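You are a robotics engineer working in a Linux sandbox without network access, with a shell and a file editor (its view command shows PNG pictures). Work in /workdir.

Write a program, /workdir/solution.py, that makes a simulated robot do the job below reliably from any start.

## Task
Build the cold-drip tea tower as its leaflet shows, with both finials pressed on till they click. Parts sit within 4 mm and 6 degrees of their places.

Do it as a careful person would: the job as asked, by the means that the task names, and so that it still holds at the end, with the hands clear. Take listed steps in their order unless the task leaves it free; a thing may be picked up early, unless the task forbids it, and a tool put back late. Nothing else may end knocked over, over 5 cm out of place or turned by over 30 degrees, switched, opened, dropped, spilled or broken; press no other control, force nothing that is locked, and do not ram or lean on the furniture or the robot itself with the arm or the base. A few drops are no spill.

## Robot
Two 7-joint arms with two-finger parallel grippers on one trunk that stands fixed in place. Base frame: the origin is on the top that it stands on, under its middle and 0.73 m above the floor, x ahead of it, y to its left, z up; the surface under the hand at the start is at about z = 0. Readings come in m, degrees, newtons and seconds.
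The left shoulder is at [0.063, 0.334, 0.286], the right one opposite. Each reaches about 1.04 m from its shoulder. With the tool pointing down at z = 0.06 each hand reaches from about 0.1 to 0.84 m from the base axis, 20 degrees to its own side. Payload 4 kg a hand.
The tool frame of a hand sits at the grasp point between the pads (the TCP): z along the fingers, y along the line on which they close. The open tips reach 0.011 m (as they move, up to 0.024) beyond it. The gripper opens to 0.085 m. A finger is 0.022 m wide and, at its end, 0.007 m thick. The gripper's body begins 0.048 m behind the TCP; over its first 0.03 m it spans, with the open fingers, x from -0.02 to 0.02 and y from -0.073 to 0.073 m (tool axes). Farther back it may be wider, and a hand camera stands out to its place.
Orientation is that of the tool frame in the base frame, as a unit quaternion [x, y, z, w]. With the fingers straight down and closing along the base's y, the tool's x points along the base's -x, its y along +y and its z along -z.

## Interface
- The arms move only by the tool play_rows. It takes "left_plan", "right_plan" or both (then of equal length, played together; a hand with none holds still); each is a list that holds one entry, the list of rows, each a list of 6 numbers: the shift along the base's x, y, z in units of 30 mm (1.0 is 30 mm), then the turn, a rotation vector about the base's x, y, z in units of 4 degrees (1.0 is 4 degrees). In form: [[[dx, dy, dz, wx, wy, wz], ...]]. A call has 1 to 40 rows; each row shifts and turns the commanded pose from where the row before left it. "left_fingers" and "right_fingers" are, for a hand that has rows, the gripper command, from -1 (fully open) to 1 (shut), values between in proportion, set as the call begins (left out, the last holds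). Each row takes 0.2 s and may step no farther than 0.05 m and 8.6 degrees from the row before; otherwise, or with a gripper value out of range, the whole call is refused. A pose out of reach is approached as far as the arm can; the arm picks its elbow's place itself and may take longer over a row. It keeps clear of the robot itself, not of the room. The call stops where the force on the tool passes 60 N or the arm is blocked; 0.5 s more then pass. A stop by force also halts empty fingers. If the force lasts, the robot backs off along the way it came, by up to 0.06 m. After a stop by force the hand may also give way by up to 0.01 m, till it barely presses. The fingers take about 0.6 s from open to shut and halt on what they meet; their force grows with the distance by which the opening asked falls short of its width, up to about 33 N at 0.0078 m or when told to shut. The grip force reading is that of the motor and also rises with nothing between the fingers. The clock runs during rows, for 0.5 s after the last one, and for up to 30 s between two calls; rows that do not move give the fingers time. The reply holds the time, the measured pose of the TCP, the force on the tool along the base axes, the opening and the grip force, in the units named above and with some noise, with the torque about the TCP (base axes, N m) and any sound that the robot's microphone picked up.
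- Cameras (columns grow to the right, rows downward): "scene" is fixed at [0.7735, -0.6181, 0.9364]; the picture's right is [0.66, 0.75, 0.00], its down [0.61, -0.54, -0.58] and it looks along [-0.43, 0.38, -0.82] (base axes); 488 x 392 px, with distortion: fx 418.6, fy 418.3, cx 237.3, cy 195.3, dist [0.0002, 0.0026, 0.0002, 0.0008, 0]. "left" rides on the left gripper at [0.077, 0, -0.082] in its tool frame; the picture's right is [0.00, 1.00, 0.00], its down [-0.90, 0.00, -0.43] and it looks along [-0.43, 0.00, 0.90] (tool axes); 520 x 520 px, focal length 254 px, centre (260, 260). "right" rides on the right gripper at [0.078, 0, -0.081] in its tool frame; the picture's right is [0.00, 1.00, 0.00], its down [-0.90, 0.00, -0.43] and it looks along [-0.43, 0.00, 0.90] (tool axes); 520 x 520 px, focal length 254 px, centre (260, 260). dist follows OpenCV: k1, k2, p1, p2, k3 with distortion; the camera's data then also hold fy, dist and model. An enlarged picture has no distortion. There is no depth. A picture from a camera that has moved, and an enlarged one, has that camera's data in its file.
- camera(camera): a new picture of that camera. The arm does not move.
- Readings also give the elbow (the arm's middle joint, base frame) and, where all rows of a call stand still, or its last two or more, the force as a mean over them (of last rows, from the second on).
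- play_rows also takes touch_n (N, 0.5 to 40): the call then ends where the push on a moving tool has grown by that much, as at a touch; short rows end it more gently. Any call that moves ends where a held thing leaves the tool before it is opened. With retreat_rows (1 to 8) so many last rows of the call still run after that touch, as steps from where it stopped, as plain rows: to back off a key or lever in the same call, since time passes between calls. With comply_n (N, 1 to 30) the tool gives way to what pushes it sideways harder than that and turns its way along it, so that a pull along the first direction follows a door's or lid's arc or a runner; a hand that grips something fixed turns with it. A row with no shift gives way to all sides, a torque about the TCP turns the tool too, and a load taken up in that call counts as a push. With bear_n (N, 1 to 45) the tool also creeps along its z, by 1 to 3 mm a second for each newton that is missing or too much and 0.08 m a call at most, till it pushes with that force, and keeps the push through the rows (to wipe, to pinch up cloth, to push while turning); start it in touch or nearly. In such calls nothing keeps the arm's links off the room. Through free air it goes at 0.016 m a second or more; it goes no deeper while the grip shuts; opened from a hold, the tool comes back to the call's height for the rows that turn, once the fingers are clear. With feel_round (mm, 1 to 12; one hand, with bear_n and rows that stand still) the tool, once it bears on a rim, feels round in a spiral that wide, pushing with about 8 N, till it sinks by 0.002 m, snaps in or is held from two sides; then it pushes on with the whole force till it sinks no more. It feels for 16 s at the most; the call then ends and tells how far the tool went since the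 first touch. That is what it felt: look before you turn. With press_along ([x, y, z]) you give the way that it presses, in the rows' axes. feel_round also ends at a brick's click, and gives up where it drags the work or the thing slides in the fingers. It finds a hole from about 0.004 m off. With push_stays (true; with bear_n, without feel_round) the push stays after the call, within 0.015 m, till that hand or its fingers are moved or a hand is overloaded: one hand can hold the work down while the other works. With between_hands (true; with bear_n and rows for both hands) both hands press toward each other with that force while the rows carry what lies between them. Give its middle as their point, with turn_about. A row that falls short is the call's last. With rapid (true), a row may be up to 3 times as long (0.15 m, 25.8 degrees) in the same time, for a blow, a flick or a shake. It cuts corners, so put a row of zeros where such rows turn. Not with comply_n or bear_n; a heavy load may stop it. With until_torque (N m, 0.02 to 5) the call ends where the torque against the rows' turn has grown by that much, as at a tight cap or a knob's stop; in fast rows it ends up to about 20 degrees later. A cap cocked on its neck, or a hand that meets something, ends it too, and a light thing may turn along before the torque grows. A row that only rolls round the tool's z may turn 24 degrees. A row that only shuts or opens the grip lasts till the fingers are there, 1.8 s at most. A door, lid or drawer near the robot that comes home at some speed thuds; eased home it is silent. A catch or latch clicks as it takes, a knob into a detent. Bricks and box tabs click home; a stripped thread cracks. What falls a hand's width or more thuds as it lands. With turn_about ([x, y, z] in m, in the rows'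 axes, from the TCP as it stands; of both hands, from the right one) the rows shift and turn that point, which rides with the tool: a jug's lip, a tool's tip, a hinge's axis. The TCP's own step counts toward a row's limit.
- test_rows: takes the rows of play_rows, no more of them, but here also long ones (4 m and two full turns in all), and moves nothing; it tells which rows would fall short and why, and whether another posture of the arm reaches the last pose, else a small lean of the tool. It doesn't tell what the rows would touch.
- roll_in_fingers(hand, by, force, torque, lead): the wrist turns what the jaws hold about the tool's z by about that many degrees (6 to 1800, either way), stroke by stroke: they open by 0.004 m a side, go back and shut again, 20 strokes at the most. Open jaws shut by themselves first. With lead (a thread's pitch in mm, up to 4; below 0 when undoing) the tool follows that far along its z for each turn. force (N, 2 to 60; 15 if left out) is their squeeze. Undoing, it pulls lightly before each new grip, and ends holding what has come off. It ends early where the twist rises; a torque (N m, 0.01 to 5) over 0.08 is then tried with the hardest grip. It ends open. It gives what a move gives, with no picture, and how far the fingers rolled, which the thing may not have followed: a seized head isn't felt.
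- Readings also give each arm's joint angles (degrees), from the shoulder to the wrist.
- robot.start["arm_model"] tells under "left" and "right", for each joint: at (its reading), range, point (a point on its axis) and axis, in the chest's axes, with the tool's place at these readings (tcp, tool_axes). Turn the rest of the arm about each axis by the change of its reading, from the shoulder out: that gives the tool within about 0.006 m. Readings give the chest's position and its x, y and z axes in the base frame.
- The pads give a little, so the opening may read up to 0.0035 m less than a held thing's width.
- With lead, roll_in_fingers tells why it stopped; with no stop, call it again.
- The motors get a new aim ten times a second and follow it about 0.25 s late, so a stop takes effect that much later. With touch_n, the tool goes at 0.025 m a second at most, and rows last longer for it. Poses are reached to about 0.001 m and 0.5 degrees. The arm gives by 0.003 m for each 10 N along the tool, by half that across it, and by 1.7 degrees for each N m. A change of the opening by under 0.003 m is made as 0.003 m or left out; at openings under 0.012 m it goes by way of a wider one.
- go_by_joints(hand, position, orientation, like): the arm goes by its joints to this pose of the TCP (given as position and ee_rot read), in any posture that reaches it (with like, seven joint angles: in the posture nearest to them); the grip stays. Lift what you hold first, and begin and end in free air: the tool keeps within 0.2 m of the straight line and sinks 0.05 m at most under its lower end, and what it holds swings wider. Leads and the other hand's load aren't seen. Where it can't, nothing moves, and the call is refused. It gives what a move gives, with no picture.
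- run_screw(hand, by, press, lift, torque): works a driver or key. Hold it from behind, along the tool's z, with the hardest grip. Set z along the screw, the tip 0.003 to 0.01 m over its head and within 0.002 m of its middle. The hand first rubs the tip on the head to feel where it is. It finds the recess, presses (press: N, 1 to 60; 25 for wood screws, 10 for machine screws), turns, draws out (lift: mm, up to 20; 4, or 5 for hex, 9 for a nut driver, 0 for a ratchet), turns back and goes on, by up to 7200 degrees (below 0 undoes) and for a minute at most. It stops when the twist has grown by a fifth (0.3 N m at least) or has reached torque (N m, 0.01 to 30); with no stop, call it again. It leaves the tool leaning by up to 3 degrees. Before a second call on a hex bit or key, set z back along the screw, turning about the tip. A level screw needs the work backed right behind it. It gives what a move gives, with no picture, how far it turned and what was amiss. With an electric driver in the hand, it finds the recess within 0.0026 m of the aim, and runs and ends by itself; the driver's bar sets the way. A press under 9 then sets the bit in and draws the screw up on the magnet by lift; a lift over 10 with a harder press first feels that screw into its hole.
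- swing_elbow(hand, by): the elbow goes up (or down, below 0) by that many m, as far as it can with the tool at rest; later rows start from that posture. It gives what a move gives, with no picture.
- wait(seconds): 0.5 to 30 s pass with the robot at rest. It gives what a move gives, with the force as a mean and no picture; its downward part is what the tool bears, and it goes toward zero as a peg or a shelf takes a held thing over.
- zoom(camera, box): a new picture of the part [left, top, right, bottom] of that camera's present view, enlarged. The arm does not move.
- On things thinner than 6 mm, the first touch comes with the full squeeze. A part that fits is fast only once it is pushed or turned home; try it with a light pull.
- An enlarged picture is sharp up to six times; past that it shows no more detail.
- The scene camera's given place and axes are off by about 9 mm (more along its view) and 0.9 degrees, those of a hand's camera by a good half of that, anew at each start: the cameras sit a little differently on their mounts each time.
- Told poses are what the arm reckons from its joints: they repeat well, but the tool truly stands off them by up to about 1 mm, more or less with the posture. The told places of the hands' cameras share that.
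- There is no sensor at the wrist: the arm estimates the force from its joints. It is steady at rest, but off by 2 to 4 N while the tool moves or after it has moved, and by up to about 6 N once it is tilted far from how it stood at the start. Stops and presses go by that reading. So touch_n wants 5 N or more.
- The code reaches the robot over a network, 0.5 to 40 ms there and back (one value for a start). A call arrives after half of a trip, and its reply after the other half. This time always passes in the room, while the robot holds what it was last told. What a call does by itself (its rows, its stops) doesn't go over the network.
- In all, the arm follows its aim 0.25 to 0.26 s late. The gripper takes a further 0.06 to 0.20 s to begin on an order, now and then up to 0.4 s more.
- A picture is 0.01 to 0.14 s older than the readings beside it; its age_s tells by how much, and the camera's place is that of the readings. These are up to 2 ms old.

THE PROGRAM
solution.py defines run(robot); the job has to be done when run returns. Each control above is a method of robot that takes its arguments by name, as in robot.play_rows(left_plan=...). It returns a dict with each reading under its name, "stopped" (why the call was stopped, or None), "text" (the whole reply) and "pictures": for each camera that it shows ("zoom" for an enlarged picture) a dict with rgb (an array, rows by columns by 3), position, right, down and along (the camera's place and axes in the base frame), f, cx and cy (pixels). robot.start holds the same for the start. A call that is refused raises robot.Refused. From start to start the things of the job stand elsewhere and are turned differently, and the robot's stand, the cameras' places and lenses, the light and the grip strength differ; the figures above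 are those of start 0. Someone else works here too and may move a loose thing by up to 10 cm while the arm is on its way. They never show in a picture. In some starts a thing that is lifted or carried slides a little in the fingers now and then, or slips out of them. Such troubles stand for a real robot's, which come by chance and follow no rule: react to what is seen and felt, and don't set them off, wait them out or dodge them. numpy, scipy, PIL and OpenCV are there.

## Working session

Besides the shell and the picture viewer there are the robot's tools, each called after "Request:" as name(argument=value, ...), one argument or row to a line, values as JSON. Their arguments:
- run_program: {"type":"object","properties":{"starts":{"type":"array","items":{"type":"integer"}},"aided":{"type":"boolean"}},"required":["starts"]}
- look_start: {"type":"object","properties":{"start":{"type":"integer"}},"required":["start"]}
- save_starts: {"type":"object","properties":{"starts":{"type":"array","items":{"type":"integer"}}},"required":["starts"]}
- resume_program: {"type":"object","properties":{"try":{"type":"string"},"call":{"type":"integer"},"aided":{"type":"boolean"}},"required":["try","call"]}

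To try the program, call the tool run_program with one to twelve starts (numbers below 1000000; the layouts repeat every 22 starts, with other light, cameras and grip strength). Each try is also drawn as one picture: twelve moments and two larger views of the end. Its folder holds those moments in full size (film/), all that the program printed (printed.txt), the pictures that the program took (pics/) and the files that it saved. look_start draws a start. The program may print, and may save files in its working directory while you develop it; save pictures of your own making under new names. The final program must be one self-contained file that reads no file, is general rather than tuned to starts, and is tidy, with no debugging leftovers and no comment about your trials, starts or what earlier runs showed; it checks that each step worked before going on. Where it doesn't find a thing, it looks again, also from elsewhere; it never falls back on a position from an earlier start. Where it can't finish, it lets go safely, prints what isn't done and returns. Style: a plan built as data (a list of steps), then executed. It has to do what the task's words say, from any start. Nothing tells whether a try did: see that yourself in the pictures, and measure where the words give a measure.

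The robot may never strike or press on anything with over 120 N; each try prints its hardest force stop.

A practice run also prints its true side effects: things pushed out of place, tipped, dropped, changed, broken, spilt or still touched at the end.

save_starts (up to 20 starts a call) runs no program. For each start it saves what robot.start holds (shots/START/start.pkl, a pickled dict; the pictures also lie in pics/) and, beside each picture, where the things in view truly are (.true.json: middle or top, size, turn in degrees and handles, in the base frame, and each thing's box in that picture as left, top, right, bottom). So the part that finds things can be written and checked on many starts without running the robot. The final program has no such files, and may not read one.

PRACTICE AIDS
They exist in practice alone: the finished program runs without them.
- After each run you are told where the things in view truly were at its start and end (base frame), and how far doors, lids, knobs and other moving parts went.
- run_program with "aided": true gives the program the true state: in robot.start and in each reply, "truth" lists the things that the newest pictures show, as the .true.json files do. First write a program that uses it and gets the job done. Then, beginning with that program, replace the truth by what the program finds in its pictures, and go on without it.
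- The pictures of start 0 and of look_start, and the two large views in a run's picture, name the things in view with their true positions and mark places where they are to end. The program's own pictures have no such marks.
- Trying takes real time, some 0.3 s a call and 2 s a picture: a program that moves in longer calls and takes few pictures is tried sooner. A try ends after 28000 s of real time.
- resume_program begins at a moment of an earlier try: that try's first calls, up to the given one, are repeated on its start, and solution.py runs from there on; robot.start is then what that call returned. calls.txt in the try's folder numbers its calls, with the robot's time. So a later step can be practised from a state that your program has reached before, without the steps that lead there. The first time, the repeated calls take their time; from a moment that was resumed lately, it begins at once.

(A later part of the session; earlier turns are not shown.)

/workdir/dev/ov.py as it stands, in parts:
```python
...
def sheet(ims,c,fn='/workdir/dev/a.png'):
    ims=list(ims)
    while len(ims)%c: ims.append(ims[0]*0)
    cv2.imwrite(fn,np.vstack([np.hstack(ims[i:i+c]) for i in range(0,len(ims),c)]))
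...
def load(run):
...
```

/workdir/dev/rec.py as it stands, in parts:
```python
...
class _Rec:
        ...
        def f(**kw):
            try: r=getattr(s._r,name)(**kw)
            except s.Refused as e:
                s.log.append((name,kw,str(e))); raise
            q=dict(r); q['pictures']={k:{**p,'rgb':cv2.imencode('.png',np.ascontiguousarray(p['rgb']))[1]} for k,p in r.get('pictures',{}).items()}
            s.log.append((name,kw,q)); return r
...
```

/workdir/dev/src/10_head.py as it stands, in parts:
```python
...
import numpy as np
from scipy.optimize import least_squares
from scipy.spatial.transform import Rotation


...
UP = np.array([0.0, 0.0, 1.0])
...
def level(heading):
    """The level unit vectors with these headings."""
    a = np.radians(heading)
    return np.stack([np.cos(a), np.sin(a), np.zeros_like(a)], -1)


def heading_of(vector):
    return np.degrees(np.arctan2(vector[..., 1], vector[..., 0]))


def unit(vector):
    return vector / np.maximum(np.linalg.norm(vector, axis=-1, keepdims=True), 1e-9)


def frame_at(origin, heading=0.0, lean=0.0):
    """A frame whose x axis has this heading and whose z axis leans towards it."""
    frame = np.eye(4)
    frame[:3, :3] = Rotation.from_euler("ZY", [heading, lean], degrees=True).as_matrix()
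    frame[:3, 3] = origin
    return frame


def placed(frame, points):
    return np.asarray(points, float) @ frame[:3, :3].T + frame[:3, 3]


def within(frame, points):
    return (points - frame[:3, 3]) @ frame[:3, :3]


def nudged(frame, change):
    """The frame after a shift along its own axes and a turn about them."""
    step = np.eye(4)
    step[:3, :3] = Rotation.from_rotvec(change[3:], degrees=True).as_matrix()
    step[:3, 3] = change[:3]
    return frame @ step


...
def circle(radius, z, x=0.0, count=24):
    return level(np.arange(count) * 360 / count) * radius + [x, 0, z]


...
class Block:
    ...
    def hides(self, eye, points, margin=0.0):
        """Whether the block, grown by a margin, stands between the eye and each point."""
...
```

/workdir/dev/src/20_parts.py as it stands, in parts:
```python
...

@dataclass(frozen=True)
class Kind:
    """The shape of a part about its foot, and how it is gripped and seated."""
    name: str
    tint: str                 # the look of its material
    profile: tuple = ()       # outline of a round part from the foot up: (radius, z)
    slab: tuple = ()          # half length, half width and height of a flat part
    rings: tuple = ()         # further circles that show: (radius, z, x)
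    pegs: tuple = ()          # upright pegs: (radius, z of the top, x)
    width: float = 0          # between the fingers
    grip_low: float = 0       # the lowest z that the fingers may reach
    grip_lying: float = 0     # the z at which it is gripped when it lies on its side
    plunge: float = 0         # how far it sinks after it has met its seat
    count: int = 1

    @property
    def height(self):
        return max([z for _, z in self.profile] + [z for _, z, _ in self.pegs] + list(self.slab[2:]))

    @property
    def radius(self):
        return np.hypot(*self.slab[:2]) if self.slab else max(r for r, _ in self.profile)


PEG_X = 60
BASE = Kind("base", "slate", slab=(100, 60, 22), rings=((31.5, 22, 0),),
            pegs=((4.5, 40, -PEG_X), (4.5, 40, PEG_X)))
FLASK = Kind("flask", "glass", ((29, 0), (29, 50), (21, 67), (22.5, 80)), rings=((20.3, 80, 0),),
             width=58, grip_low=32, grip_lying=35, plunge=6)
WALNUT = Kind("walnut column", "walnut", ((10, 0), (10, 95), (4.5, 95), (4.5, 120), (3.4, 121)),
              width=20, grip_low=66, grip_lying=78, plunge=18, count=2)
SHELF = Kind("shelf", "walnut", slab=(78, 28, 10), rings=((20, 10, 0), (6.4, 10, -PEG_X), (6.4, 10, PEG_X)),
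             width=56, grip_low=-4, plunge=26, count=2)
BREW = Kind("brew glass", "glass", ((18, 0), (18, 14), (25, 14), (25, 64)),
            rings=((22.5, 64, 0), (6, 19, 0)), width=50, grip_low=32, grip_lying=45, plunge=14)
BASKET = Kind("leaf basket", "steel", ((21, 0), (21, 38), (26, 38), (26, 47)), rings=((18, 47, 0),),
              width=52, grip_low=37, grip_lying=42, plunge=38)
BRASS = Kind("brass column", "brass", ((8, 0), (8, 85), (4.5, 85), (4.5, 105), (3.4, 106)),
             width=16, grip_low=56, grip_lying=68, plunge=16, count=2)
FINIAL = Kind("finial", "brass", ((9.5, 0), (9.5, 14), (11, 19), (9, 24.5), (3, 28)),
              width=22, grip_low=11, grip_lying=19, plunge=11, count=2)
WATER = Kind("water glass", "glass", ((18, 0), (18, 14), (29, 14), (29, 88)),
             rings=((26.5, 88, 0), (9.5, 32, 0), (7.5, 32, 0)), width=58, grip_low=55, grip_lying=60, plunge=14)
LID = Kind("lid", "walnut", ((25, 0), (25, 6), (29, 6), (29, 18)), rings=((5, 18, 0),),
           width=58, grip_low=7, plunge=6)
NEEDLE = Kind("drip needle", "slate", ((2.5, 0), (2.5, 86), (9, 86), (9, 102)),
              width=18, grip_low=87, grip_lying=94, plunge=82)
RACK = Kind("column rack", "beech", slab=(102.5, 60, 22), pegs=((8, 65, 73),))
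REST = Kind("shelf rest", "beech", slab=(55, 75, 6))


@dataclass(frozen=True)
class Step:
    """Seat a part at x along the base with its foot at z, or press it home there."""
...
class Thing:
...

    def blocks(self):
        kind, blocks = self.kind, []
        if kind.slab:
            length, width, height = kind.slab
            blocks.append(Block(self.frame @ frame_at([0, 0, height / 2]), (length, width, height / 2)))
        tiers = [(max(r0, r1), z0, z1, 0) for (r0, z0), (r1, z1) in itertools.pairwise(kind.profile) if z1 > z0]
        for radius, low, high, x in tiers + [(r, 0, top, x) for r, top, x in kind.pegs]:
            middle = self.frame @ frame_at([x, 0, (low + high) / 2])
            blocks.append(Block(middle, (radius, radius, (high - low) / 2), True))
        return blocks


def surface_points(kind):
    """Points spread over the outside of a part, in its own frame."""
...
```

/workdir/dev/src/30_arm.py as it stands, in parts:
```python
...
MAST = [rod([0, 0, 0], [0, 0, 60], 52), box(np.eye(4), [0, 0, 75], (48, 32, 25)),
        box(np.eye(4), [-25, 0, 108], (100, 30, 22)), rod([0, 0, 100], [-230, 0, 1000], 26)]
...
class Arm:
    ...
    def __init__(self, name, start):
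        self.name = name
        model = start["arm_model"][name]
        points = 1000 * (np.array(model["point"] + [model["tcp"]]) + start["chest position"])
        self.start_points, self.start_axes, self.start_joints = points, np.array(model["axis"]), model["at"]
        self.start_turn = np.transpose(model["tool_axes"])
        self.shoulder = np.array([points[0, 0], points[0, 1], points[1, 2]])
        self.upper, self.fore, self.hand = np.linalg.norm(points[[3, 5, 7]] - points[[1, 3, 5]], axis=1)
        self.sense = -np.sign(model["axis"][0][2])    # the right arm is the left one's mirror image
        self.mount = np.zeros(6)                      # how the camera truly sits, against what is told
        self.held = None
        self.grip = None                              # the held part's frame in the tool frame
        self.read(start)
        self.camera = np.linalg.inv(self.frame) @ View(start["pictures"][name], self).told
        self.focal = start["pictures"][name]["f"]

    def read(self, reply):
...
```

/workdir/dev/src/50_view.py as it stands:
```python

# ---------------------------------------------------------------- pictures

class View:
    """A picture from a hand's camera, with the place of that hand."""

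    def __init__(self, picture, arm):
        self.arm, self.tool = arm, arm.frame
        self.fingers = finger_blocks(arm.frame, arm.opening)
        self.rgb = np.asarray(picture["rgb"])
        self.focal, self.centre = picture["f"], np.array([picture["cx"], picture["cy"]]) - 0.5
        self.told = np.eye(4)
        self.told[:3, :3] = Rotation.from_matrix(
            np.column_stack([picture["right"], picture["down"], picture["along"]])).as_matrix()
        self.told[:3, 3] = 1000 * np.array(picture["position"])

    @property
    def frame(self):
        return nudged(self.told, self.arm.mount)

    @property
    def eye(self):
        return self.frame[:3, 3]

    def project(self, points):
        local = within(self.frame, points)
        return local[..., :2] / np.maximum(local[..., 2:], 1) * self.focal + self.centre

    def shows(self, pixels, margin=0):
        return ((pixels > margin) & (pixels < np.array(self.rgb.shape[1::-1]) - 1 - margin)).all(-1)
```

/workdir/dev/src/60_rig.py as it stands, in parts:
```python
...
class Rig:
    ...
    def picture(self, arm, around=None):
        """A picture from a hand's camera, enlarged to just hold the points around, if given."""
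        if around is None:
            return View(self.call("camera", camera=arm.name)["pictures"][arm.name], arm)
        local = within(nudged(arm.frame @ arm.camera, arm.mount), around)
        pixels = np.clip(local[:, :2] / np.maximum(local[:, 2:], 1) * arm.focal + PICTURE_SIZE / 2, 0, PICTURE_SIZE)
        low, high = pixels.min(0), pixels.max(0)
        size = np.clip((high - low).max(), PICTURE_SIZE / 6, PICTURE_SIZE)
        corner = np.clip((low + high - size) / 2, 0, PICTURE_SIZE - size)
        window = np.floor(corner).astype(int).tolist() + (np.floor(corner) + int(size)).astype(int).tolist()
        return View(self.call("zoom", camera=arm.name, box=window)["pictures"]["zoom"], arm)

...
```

View /workdir/dev/a.png

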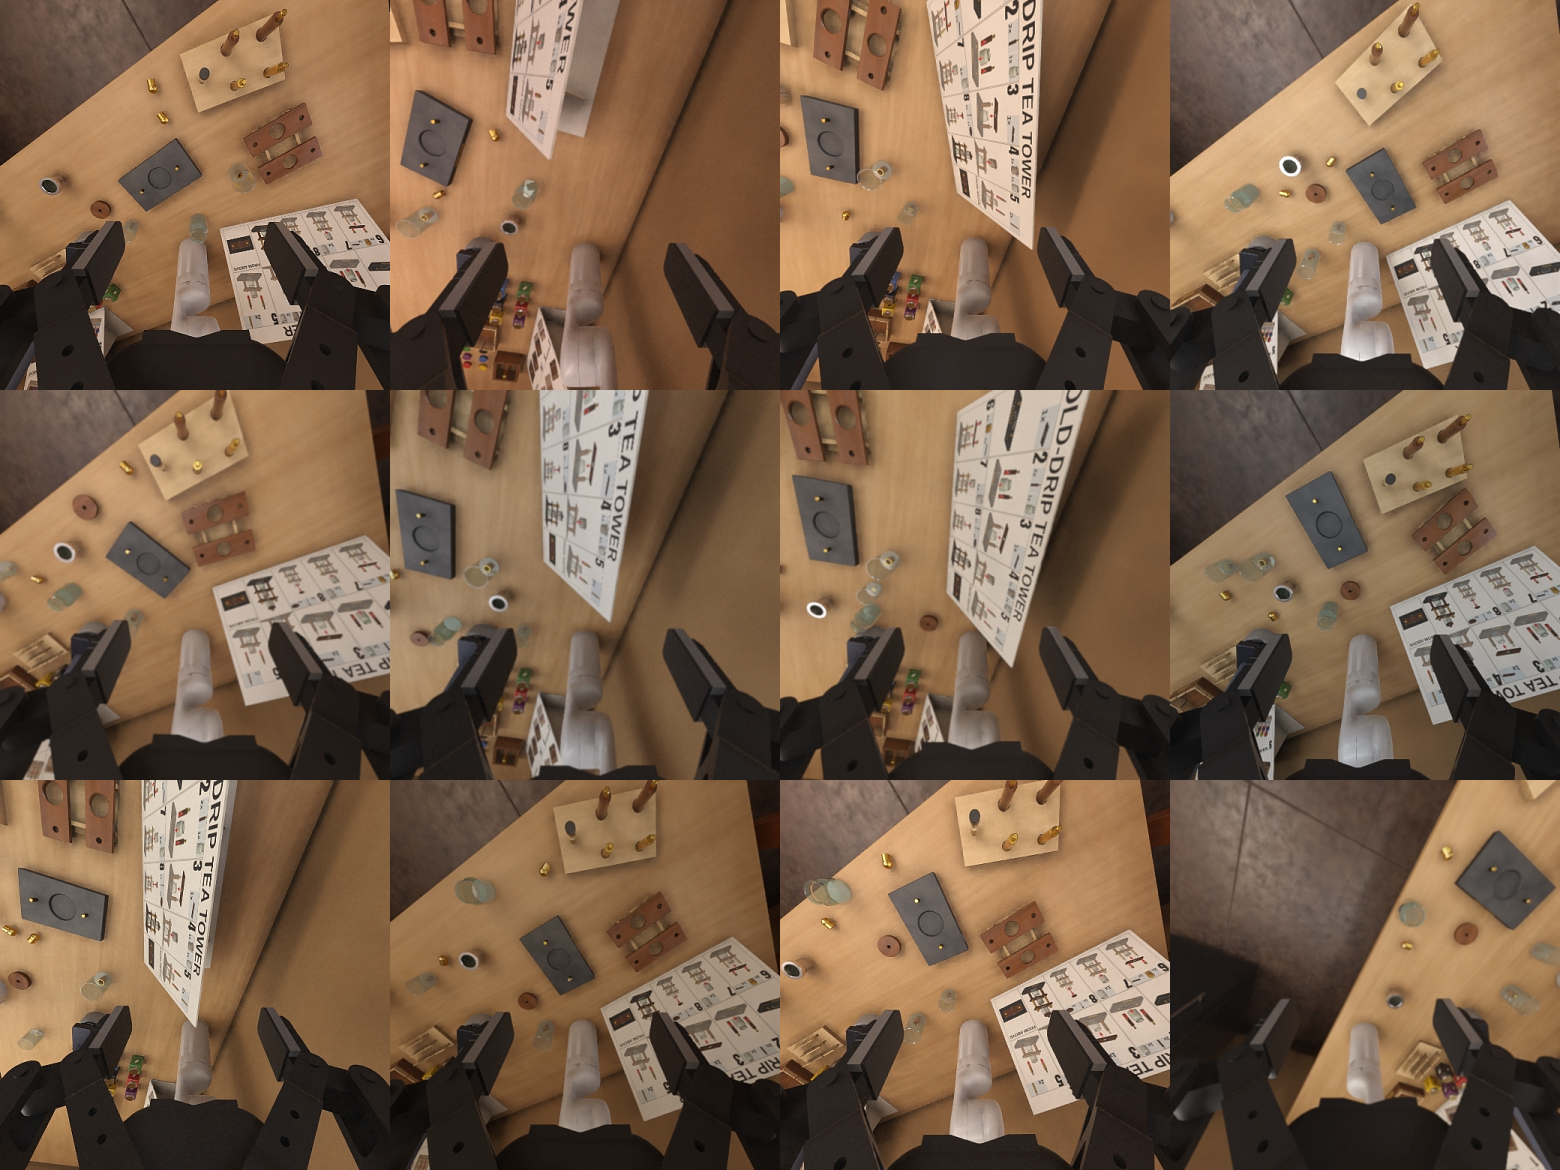

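```bash
cd /workdir; python - <<'E'
p='dev/src/20_parts.py'; s=open(p).read()
a=s.index('PEG_X = 60'); b=s.index('@dataclass(frozen=True)\nclass Step')
s=s[:a]+'''PEG_X = 60
BASE = Kind("base", "slate", slab=(100, 60, 22), pegs=((4.5, 39, -PEG_X), (4.5, 39, PEG_X)),
            rings=((31.5, 22, 0), (3.4, 40, -PEG_X), (3.4, 40, PEG_X)))
FLASK = Kind("flask", "glass", ((29, 0), (29, 50), (21, 67), (22.5, 80)),
             rings=((29, 0), (29, 50), (22.5, 80), (20.3, 80)), width=58, grip_low=32, grip_lying=35, plunge=6)
WALNUT = Kind("walnut column", "walnut", ((10, 0), (10, 95), (4.5, 95), (4.5, 120), (3.4, 121)),
              rings=((10, 0), (10, 95), (3.4, 121)), width=20, grip_low=66, grip_lying=78, plunge=18, count=2)
SHELF = Kind("shelf", "walnut", slab=(78, 28, 10), rings=((20, 10), (6.4, 10, -PEG_X), (6.4, 10, PEG_X)),
             width=56, grip_low=-4, plunge=26, count=2)
BREW = Kind("brew glass", "glass", ((18, 0), (18, 14), (25, 14), (25, 64)),
            rings=((25, 14), (25, 64), (22.5, 64), (6, 19)), width=50, grip_low=32, grip_lying=45, plunge=14)
BASKET = Kind("leaf basket", "steel", ((21, 0), (21, 38), (26, 38), (26, 47)),
              rings=((21, 0), (26, 38), (26, 47), (18, 47)), width=52, grip_low=37, grip_lying=42, plunge=38)
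BRASS = Kind("brass column", "brass", ((8, 0), (8, 85), (4.5, 85), (4.5, 105), (3.4, 106)),
             rings=((8, 0), (8, 85), (3.4, 106)), width=16, grip_low=56, grip_lying=68, plunge=16, count=2)
FINIAL = Kind("finial", "brass", ((9.5, 0), (9.5, 14), (11, 19), (9, 24.5), (3, 28)),
              rings=((9.5, 0), (9.5, 14)), width=22, grip_low=11, grip_lying=19, plunge=11, count=2)
WATER = Kind("water glass", "glass", ((18, 0), (18, 14), (29, 14), (29, 88)),
             rings=((29, 14), (29, 88), (26.5, 88), (9.5, 32), (7.5, 32)),
             width=58, grip_low=55, grip_lying=60, plunge=14)
LID = Kind("lid", "walnut", ((25, 0), (25, 6), (29, 6), (29, 18)), rings=((29, 6), (29, 18), (5, 18)),
           width=58, grip_low=7, plunge=6)
NEEDLE = Kind("drip needle", "slate", ((2.5, 0), (2.5, 86), (9, 86), (9, 102)), rings=((9, 86), (9, 102)),
              width=18, grip_low=87, grip_lying=94, plunge=82)
RACK = Kind("column rack", "beech", slab=(102.5, 60, 22), pegs=((8, 65, 73),))
REST = Kind("shelf rest", "beech", slab=(55, 75, 6))


'''+s[b:]
s=s.replace("# further circles that show: (radius, z, x)","# the circles that show on it: (radius, z) or (radius, z, x)")
s=s.replace('''    def blocks(self):
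        kind, blocks = self.kind, []''','''    def blocks(self, fit=max):
        """Blocks that hold the thing, or with fit=min, blocks that lie inside it."""
        kind, blocks = self.kind, []''').replace("tiers = [(max(r0, r1), z0","tiers = [(fit(r0, r1), z0")
s=s.replace("max([z for _, z in self.profile] + [z for _, z, _ in self.pegs] + list(self.slab[2:]))","max([tier[1] for tier in self.profile + self.pegs + self.rings] + list(self.slab[2:]))")
open(p,'w').write(s)
p='dev/src/50_view.py'; s=open(p).read()
s=s.replace('''        self.rgb = np.asarray(picture["rgb"])
''','''        self.rgb = np.asarray(picture["rgb"])
        self.logs = np.log(self.rgb.astype(np.float32) + 10)
''')
s=s.replace('''        self.told[:3, 3] = 1000 * np.array(picture["position"])

    @property
    def frame(self):
        return nudged(self.told, self.arm.mount)
''','''        self.told[:3, 3] = 1000 * np.array(picture["position"])

    @property
    def frame(self):
        return self.told @ self.arm.mount
''')
s+='''
    def sample(self, image, points):
        """An image of this view, read where a table of points shows."""
        pixels = self.project(points).astype(np.float32)
        return cv2.remap(image, pixels, None, cv2.INTER_LINEAR, borderMode=cv2.BORDER_REPLICATE)


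# ---------------------------------------------------------------- fitting outlines to edges

def outline(kind, eye):
    """Points on the edges of a part as seen from the eye, and the edges' directions, in its own frame."""
    lines, points, directions = [], [], []
    spacing = np.clip(kind.radius / 6, 1.5, 4)
    if kind.slab:
        length, width, height = kind.slab
        corners = np.array([[length, width, 0], [-length, width, 0], [-length, -width, 0], [length, -width, 0]])
        for a, b in zip(corners, np.roll(corners, 1, 0)):
            lines += [(a, b), (a + UP * height, b + UP * height), (a, a + UP * height)]
    tiers = [(*low, *high, 0) for low, high in itertools.pairwise(kind.profile) if high[1] > low[1]]
    for r0, z0, r1, z1, x in tiers + [(r, kind.slab[2], r, top, x) for r, top, x in kind.pegs]:
        out = eye - [x, 0, z0]
        cosine = (r0 + (r1 - r0) * out[2] / (z1 - z0)) / max(np.hypot(*out[:2]), 1e-6)
        if abs(cosine) < 0.95:
            for side in level(heading_of(out) + np.degrees(np.arccos(cosine)) * np.array([-1, 1])):
                lines.append((side * r0 + [x, 0, z0], side * r1 + [x, 0, z1]))
    for a, b in lines:
        count = round(np.linalg.norm(b - a) / spacing)
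        points += [a + (b - a) * (i + 0.5) / count for i in range(count)]
        directions += [unit(b - a)] * count
    for radius, *place in kind.rings:
        count = max(16, round(2 * np.pi * radius / spacing))
        points += list(circle(radius, *place, count=count))
        directions += list(np.cross(UP, circle(1, 0, count=count)))
    return np.array(points), np.array(directions)


def visible_outline(thing, eye, blocks):
    """The points and directions of a thing's outline that neither it nor the blocks hide."""
    points, directions = outline(thing.kind, within(thing.frame, eye))
    points, directions = placed(thing.frame, points), directions @ thing.frame[:3, :3].T
    hidden = points[:, 2] < -1
    for block in thing.blocks(min) if thing.kind.tint != "glass" else []:
        hidden |= block.hides(eye, points, -0.1)
    for block in blocks:
        hidden |= block.hides(eye, points, 0.6)
    return points[~hidden], directions[~hidden]


@dataclass
class Edges:
    """For points on an outline: the edges that a picture shows across it."""
    points: np.ndarray
    across: np.ndarray        # square to the outline and to the line of sight
    pixel: np.ndarray         # the size of a pixel at the point
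    offsets: np.ndarray       # how far across the strongest few edges lie
    strengths: np.ndarray     # from 0 for grain to 1 for a plain edge

    @staticmethod
    def joined(parts):
        return Edges(*(np.concatenate(column) for column in zip(*(vars(part).values() for part in parts))))

    def lever(self, pivot):
        """How far each point moves across for a shift and for a turn about the pivot."""
        return np.hstack([self.across, np.radians(np.cross(self.points - pivot, self.across))])

    def match(self, moved, tolerance):
        """How well each edge meets its point, once the points have moved across by so much."""
        width = np.hypot(tolerance, 0.6 * self.pixel)[:, None]
        return self.strengths * np.exp(-0.5 * ((self.offsets - moved[..., None]) / width) ** 2)


def find_edges(view, thing, blocks, reach, few=4):
    """Look for edges across a thing's outline, up to a distance; None if too little of it shows."""
    points, directions = visible_outline(thing, view.eye, blocks + view.fingers)
    shown = view.shows(view.project(points), 3)
    if shown.sum() < 8:
        return None
    points, directions = points[shown], directions[shown]
    across = unit(np.cross(directions, points - view.eye))
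    pixel = within(view.frame, points)[:, 2] / view.focal
    step = 0.6 * np.median(pixel)
    blur = max(1.7, min(reach / 12, 0.8) / step)
    side = int(reach / step + 2 * blur + 2)
    line = points[:, None] + across[:, None] * (step * np.arange(-side, side + 1))[:, None]
    logs = np.mean([view.sample(view.logs, line + directions[:, None] * along * max(step, 0.25))
                    for along in (-3, -1.5, 0, 1.5, 3)], axis=0)
    slope = np.linalg.norm(gaussian_filter1d(logs, blur, axis=1, order=1, mode="nearest"), axis=2)
    left, middle, right = slope[:, :-2], slope[:, 1:-1], slope[:, 2:]
    peaks = np.where((middle > left) & (middle >= right), middle, 0)
    places = np.arange(1 - side, side) + (left - right) / np.minimum(2 * (left + right - 2 * middle), -1e-9)
    best = np.argsort(-peaks, axis=1)[:, :few]
    peaks, places = np.take_along_axis(peaks, best, 1), np.take_along_axis(places, best, 1)
    grain = 0.012 / blur
    return Edges(points, across, pixel, np.clip(places, -side, side) * step, peaks ** 2 / (peaks ** 2 + grain ** 2))


def settle(edges, lever, change, tolerances):
    """The change, in units of its own spread, that draws the points onto the edges nearest to them."""
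    rows = np.arange(len(lever))
    for tolerance in tolerances:
        match = edges.match(lever @ change, tolerance)
        best = match.argmax(1)
        weights = match[rows, best] / (0.5 ** 2 + edges.pixel ** 2)
        change = np.linalg.solve((lever.T * weights) @ lever + np.eye(len(change)),
                                 (lever.T * weights) @ edges.offsets[rows, best])
    return change


def moved(frame, pivot, change):
    """The frame after a shift and a turn about the pivot, both along the base's axes."""
    return frame_at(pivot) @ nudged(np.eye(4), change) @ frame_at(-pivot) @ frame


def fit(views, thing, freedoms, blocks):
    """Move a thing till its outline meets the edges in the views; how well it does, and on how many points.

    Each row of freedoms is a shift and a turn by which the thing may be off.
    """
    freedoms = np.array(freedoms, float)
    size = np.linalg.norm(freedoms[:, :3], axis=1) + np.radians(np.linalg.norm(freedoms[:, 3:], axis=1)) * \\
        max(thing.kind.radius, thing.kind.height / 2)
    for reach in (size.max() + 1, min(size.max(), 3), 1.5):
        found = [edges for view in views if (edges := find_edges(view, thing, blocks, reach))]
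        if not found:
            return 0.0, 0
        edges, pivot = Edges.joined(found), thing.middle
        lever = edges.lever(pivot) @ freedoms.T
        tolerance, change = max(reach / 7, 0.3), np.zeros(len(freedoms))
        if reach > size.max():
            guesses = qmc.Halton(len(freedoms), seed=0).random(min(13 ** len(freedoms), 2000)) * 2 - 1
            some = np.linspace(0, len(lever) - 1, min(len(lever), 300)).astype(int)
            fewer = Edges(*(column[some] for column in vars(edges).values()))
            change = guesses[fewer.match(guesses @ lever[some].T, tolerance).max(2).sum(1).argmax()]
        change = settle(edges, lever, change, np.geomspace(tolerance, max(tolerance / 2, 0.25), 6))
        thing.frame = moved(thing.frame, pivot, change @ freedoms)
    return edges.match(lever @ change, 0.4).max(1).mean(), len(lever)


def sliding(reach, turn=0):
    """The freedoms of a thing that stays on its level."""
    return [[reach, 0, 0, 0, 0, 0], [0, reach, 0, 0, 0, 0]] + [[0, 0, 0, 0, 0, turn]] * bool(turn)


def calibrate(arm, views, thing, blocks):
    """Work out how the arm's camera truly sits from views of one thing; how well all then agrees."""
    spread = np.diag([4, 4, 4, 0.6, 0.6, 0.6])
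    freedoms = np.array(sliding(15, 3))
    for reach in (14, 7, 3, 1.5):
        found, levers = [], []
        for view in views:
            if edges := find_edges(view, thing, blocks, reach):
                own = -edges.lever(view.eye) @ np.kron(np.eye(2), view.frame[:3, :3]) @ spread
                found.append(edges)
                levers.append(np.hstack([own, edges.lever(thing.middle) @ freedoms.T]))
        if not found:
            return 0.0
        edges, lever = Edges.joined(found), np.vstack(levers)
        change = settle(edges, lever, np.zeros(9), np.geomspace(reach / 2, reach / 6, 10))
        arm.mount = nudged(arm.mount, change[:6] @ spread)
        thing.frame = moved(thing.frame, thing.middle, change[6:] @ freedoms)
    return edges.match(lever @ change, 0.4).max(1).mean()
'''
open(p,'w').write(s)
p='dev/src/10_head.py'; s=open(p).read()
s=s.replace("from scipy.optimize import least_squares\nfrom scipy.spatial.transform import Rotation\n","from scipy.ndimage import gaussian_filter1d\nfrom scipy.spatial.transform import Rotation\nfrom scipy.stats import qmc\n")
open(p,'w').write(s)
p='dev/src/30_arm.py'; s=open(p).read()
s=s.replace("self.mount = np.zeros(6)                      #","self.mount = np.eye(4)                        #")
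open(p,'w').write(s)
p='dev/src/60_rig.py'; s=open(p).read()
s=s.replace("within(nudged(arm.frame @ arm.camera, arm.mount), around)","within(arm.frame @ arm.camera @ arm.mount, around)")
open(p,'w').write(s)
E
cat >> dev/ov.py <<'E'
def vec(f): return np.r_[f[:3,3],Rotation.from_matrix(f[:3,:3]).as_rotvec(degrees=True)]
def draw_thing(v,im,thing,blocks=[],col=(0,255,0),k=1,off=(0,0)):
    P,_=visible_outline(thing,v.eye,blocks+v.fingers)
    for u in (v.project(P)+0.5)*k-0.5-off:
        if abs(u).max()<5000: cv2.circle(im,tuple((u*16).astype(int).tolist()),12,col,-1,cv2.LINE_AA,4)
def crop(v,thing,S=380,blocks=[],col=(0,255,0),pad=1.25,gain=1.3,others=[]):
    P=placed(thing.frame,surface_points(thing.kind)); u=np.clip(v.project(P),0,520); c=(u.min(0)+u.max(0))/2; w=max((u.max(0)-u.min(0)).max()*pad,10); k=S/w; off=(c+0.5)*k-0.5-S/2
    im=cv2.warpAffine(v.rgb[:,:,::-1],np.array([[k,0,0.5*k-0.5-off[0]],[0,k,0.5*k-0.5-off[1]]]),(S,S),flags=cv2.INTER_CUBIC)
    im=np.clip(im*float(gain),0,255).astype('u1').copy()
    if col: draw_thing(v,im,thing,blocks,col,k,off)
    for o,c2 in others: draw_thing(v,im,o,blocks,c2,k,off)
    return im
np.set_printoptions(suppress=True,precision=2,linewidth=200)
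E
cd dev; cat > t1.py <<'E'
from ov import *
ims=[]
for s in range(22,33):
    st,arms,views,things,T=load(f'015_start{s}')
    tb=[t for t in things if t.kind is BASE][0]
    for h,a in arms.items():
        t0=time.time(); b=Thing(BASE,nudged(tb.frame,np.array([4,-4,0,0,0,2.])))
        vs=[v for v in views if v.arm is a and v.phase=='calib' and v.zoom]
        q=calibrate(a,vs,b,[bl for t in things if t.kind is not BASE and t.kind.tint!='glass' for bl in t.blocks()]*0)
        per=[]
        for v in vs:
            c=Thing(BASE,b.frame.copy()); fit([v],c,sliding(2,1),[]); per.append((c.foot-b.foot)[:2])
        print(s,h,'q %.2f'%q,vec(a.mount),'base err',vec(np.linalg.inv(tb.frame)@b.frame)[[0,1,5]],'per-view',np.abs(per).max(0),'%.1fs'%(time.time()-t0))
        if s in(22,27): ims+=[crop(v,b,500) for v in vs[1:4:2]]
sheet(ims,4)
E
python t1.py
```

```text
22 left q 0.74 [ 6.34 -3.39 -0.84 -0.11  0.21 -0.62] base err [0.79 0.18 0.43] per-view [0.58 0.48] 0.5s
22 right q 0.76 [-0.26 11.56  0.6   0.51 -0.39  1.28] base err [-0.02 -1.43 -1.82] per-view [0.83 1.  ] 0.4s
23 left q 0.75 [ -0.08   5.79 -10.93   0.23  -0.08  -0.63] base err [1.2  1.51 0.12] per-view [0.32 0.22] 0.4s
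23 right q 0.74 [ 1.31 -1.07 12.89  0.17 -0.73  0.44] base err [ 0.64 -0.84 -1.11] per-view [1.66 0.35] 0.4s
24 left q 0.74 [ 1.41 -4.86 -3.78 -0.04  0.42 -0.28] base err [-0.61  1.03 -0.02] per-view [1.36 0.32] 0.4s
24 right q 0.75 [ 2.27  2.65 -3.43 -0.53  0.78 -1.4 ] base err [ 0.58 -0.99  1.58] per-view [1.26 0.25] 0.4s
25 left q 0.78 [-3.49 -8.21  4.52  0.1   0.07 -0.02] base err [-2.22 -0.35 -0.43] per-view [0.09 0.09] 0.4s
25 right q 0.75 [ 0.22 -3.47 -3.43  0.02  0.33 -0.58] base err [-0.12 -0.    0.27] per-view [0.46 0.32] 0.5s
26 left q 0.76 [ 2.48  1.52 10.79  0.12  0.02 -1.22] base err [1.11 0.93 1.01] per-view [0.18 0.4 ] 0.4s
26 right q 0.75 [-5.41  2.09 -1.2  -0.03  0.94 -1.86] base err [ 0.52 -0.54  1.66] per-view [0.21 0.28] 0.4s
27 left q 0.75 [ -1.48  -0.67 -12.35  -0.27  -0.89   0.66] base err [ 1.6  -0.99 -0.39] per-view [0.35 0.28] 0.4s
27 right q 0.74 [-2.69 -2.06  5.93 -0.31  0.37 -1.1 ] base err [-0.48 -0.42  0.99] per-view [0.37 0.23] 0.4s
28 left q 0.78 [ -0.09   2.16 -11.53   0.23   0.59  -0.39] base err [-0.43  1.73  0.07] per-view [0.23 1.22] 0.4s
28 right q 0.74 [ 0.56 -1.24 -3.62  0.29  1.12 -1.38] base err [-0.2  -0.81  1.41] per-view [0.41 0.15] 0.4s
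29 left q 0.77 [-1.92  0.02  4.21  0.12 -0.28  1.2 ] base err [ 1.38 -1.46 -1.1 ] per-view [0.29 0.17] 0.4s
29 right q 0.79 [ 3.87 -6.25 -1.24  0.32 -0.42  0.27] base err [ 0.43  0.45 -0.68] per-view [0.3  0.21] 0.4s
30 left q 0.75 [ 5.42 -2.91 -7.   -0.16 -0.9  -0.18] base err [ 0.43  0.74 -0.  ] per-view [0.7  0.28] 0.4s
30 right q 0.75 [ -0.88   5.09 -11.53   0.41  -0.47   0.69] base err [-1.19 -0.7  -1.7 ] per-view [1.07 1.78] 0.4s
31 left q 0.78 [ 7.35 -0.2   2.48 -0.37  1.11 -2.02] base err [2.77 0.82 1.92] per-view [0.14 0.12] 0.4s
31 right q 0.75 [ 0.85 -0.15 -2.34 -0.24  0.75 -0.74] base err [ 0.75 -1.06  0.5 ] per-view [1.07 0.73] 0.4s
32 left q 0.68 [-1.96  9.71 -3.19 -0.1   1.77 -2.38] base err [ 1.32 -1.79  3.33] per-view [0.46 0.3 ] 0.4s
32 right q 0.74 [-3.43  3.17  4.32 -0.2   1.38 -1.09] base err [-0.32  1.04  1.36] per-view [0.89 0.75] 0.4s
```

View /workdir/dev/a.png

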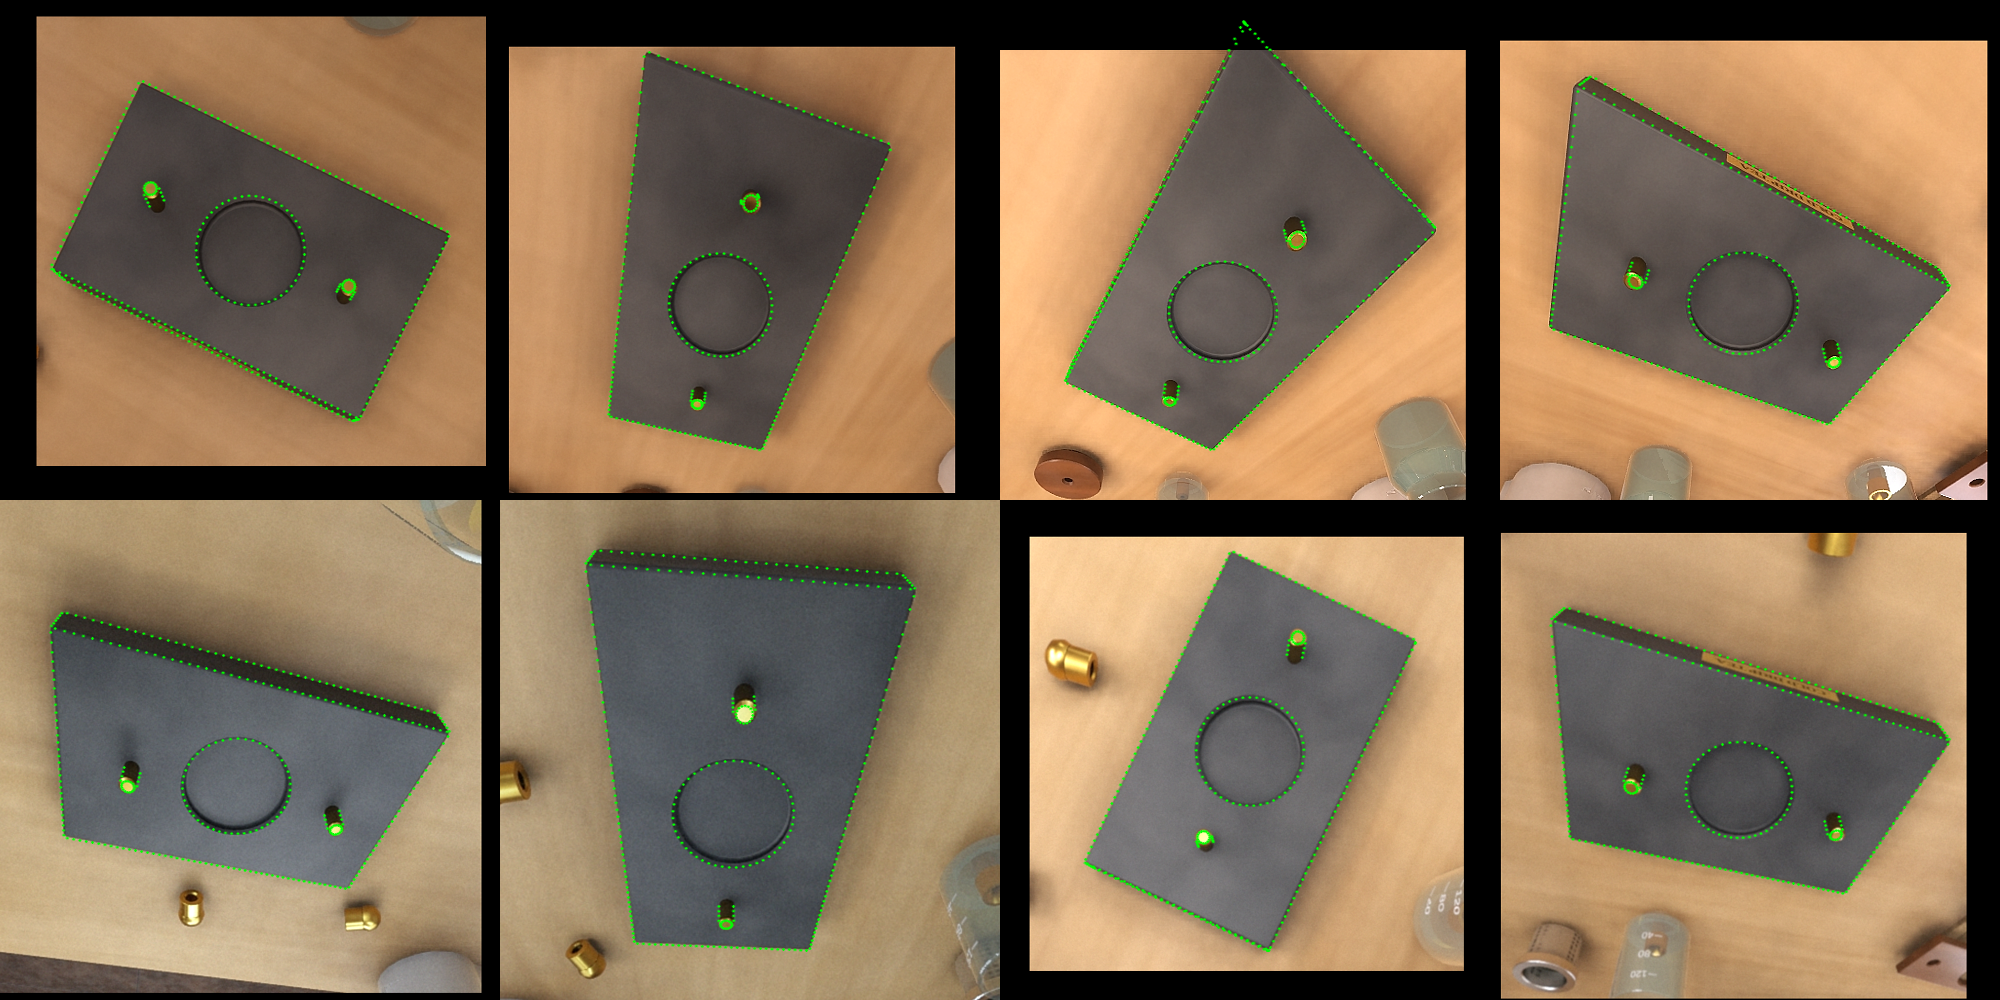

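```bash
cd /workdir/dev; sed -i 's/spread = np.diag(\[4, 4, 4, 0.6, 0.6, 0.6\])/spread = np.diag([6, 6, 6, 0.7, 0.7, 0.7])/' src/50_view.py; cat > t1.py <<'E'
from ov import *
ims=[]
for s in range(22,33):
    st,arms,views,things,T=load(f'015_start{s}')
    tb=[t for t in things if t.kind is BASE][0]
    for h,a in arms.items():
        t0=time.time(); b=Thing(BASE,nudged(tb.frame,np.array([4,-4,0,0,0,2.])))
        vs=[v for v in views if v.arm is a and (v.phase=='survey' or v.zoom)]
        q=calibrate(a,vs,b,MAST)
        per=[]
        for v in vs:
            c=Thing(BASE,b.frame.copy()); fit([v],c,sliding(2,1),[]); per.append(np.linalg.norm(c.foot-b.foot))
        print(s,h[0],'q %.2f'%q,vec(a.mount),'base err',vec(np.linalg.inv(tb.frame)@b.frame)[[0,1,5]],'per-view',np.round(per,1))
E
python t1.py
```

```text
22 l q 0.74 [ 5.72 -3.35 -0.86 -0.12  0.19 -0.16] base err [0.84 0.22 0.  ] per-view [0.1 0.6 0.6 0.2 0.9 0.3 0.2 0.6]
22 r q 0.72 [-0.35 11.06  0.21  0.36  0.4  -0.51] base err [ 0.11 -1.51  0.19] per-view [1.3 0.5 1.7 2.3 0.7 1.1 0.7 1.2 0.1 0.1]
23 l q 0.71 [ -0.26   5.46 -10.95   0.18  -0.29   0.01] base err [ 1.26  1.51 -0.52] per-view [1.  0.3 1.1 0.9 0.1 0.1 0.5 0.3 0.1]
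23 r q 0.73 [ 0.2  -1.86 13.01  0.06 -0.27 -0.07] base err [ 0.91 -0.79 -0.47] per-view [1.2 0.9 0.3 0.4 0.4 0.6 0.1 0.6 1.2]
24 l q 0.79 [-0.64 -3.56 -4.14  0.18  0.7  -0.04] base err [-0.8   0.64 -0.07] per-view [0.5 0.5 0.2 0.1 1.8 0.1 0.7 0.2 1.4]
24 r q 0.75 [ 1.47  1.1  -3.75 -0.82  0.28  0.26] base err [ 0.34 -1.05 -0.14] per-view [0.4 0.5 0.8 0.9 0.1 0.4 0.4 0.4 0.3]
25 l q 0.77 [-4.04 -8.76  4.67  0.04  0.19 -0.05] base err [-2.04 -0.22 -0.38] per-view [2.3 0.  0.5 0.1 0.1 0.1 0.1 0.5]
25 r q 0.74 [ 0.86 -3.17 -3.41  0.09  0.01 -0.11] base err [-0.11 -0.04 -0.3 ] per-view [0.3 0.4 0.2 0.9 1.4 1.3 0.1 0.2 0.3 0.6]
26 l q 0.72 [ 2.33  1.21 10.81  0.06 -0.26 -0.46] base err [1.14 0.97 0.2 ] per-view [0.8 0.7 1.3 0.3 0.3 0.2 0.2 0.2]
26 r q 0.71 [-3.5   1.93 -1.17  0.    0.03 -0.56] base err [ 0.39 -0.57  0.1 ] per-view [0.7 1.4 0.5 0.6 0.2 0.6 0.1 0.3 0.3 0.2]
27 l q 0.74 [ -2.06  -0.43 -12.25  -0.22  -0.62   0.27] base err [ 1.55 -0.94  0.07] per-view [1.  0.2 2.1 0.9 0.3 0.4 0.2 0.3 0.2]
27 r q 0.69 [-4.21 -3.18  5.57 -0.5   0.27 -0.04] base err [-0.62 -0.41 -0.02] per-view [0.9 1.1 1.  0.6 0.1 0.4 0.4 0.4 0.5]
28 l q 0.80 [  0.18   2.59 -11.39   0.33   0.47  -0.22] base err [-0.46  1.74 -0.13] per-view [0.5 0.3 0.1 0.8 1.2 0.1 0.1 0.2 0.3]
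28 r q 0.71 [ 0.25 -1.85 -3.72  0.16  0.67 -0.04] base err [-0.37 -0.76  0.01] per-view [0.5 0.8 0.9 0.9 0.3 0.8 0.2 0.4 0.2]
29 l q 0.74 [-2.24 -1.15  4.04 -0.1   0.18  0.16] base err [ 1.51 -1.47  0.01] per-view [1.5 0.8 1.5 0.2 0.2 0.1 0.1 0.4]
29 r q 0.78 [ 2.33 -5.08 -0.85  0.6   0.16 -0.44] base err [0.6  0.43 0.2 ] per-view [0.2 0.2 0.5 0.3 1.1 0.1 0.4 0.4 0.4 0.2]
30 l q 0.75 [ 4.7  -1.69 -6.45  0.13 -0.82  0.12] base err [ 0.62  0.88 -0.25] per-view [1.  0.3 0.4 1.2 0.1 0.4 0.6 0.4 0.4]
30 r q 0.77 [  0.43   0.89 -11.57  -0.3   -0.13  -0.6 ] base err [-1.46 -0.56 -0.25] per-view [0.6 0.8 0.6 0.4 0.5 1.7 0.4 0.1 0.3]
31 l q 0.74 [ 7.51  0.28  2.88 -0.3   0.38 -0.26] base err [2.66 0.74 0.03] per-view [2.2 0.3 1.2 0.1 0.1 0.3 0.2 0.4]
31 r q 0.78 [ 1.34  0.16 -2.25 -0.16  0.48 -0.31] base err [ 0.83 -1.05  0.01] per-view [0.5 0.4 0.3 0.2 0.4 0.4 0.1 0.2 0.3 1.2]
32 l q 0.62 [-0.34  7.79 -3.66 -0.41  0.35  0.04] base err [ 0.59 -1.82  0.54] per-view [3.6 1.  0.5 1.3 1.4 0.2 1.  0.7]
32 r q 0.78 [-2.48  3.81  4.09 -0.07  0.73 -0.06] base err [0.29 0.93 0.13] per-view [0.3 0.3 0.4 0.4 0.2 1.9 0.5 0.2 1.1 1.4]
```

```bash
cd /workdir/dev; cat > t1.py <<'E'
from ov import *
ims=[]
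for s,h,i in [(24,'left',4),(30,'right',5),(32,'right',5),(32,'left',4),(32,'left',3),(32,'left',6)]:
    st,arms,views,things,T=load(f'015_start{s}'); a=arms[h]
    tb=[t for t in things if t.kind is BASE][0]
    b=Thing(BASE,nudged(tb.frame,np.array([4,-4,0,0,0,2.])))
    vs=[v for v in views if v.arm is a and (v.phase=='survey' or v.zoom)]
    q=calibrate(a,vs,b,MAST); v=vs[i]
    c=Thing(BASE,b.frame.copy()); print(s,h,fit([v],c,sliding(2,1),[]),vec(np.linalg.inv(b.frame)@c.frame), fit([v],Thing(BASE,b.frame.copy()),sliding(.01,.01),[]),v.tool[:3,3])
    ims.append(crop(v,b,640,pad=1.05,others=[(c,(0,0,255))]))
sheet(ims,3)
E
python t1.py
```

```text
24 left (np.float64(0.7539964885438888), 255) [-1.39  1.09  0.    0.    0.    0.23] (np.float64(0.6859315945202551), 255) [362.4 144.6 167.9]
30 right (np.float64(0.7063054851324302), 319) [ 1.72 -0.01  0.    0.    0.   -0.07] (np.float64(0.6297419074807915), 319) [220.1  54.2 202.2]
32 right (np.float64(0.7565708129700327), 257) [-1.9   0.01  0.    0.    0.    0.01] (np.float64(0.7547605784642719), 257) [364.3 -86.2 167.5]
32 left (np.float64(0.6665279473479094), 320) [ 1.42 -0.1   0.    0.    0.    0.01] (np.float64(0.5130791052803112), 320) [398.   17.2 201.5]
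32 left (np.float64(0.7663863381428375), 240) [ 1.32  0.03  0.    0.    0.   -0.1 ] (np.float64(0.6890039893062603), 241) [ 434.8 -115.7  167.2]
32 left (np.float64(0.766753030619004), 309) [-0.07  1.02  0.    0.    0.   -0.19] (np.float64(0.6786792065342631), 311) [ 371.5 -134.7  195.2]
```

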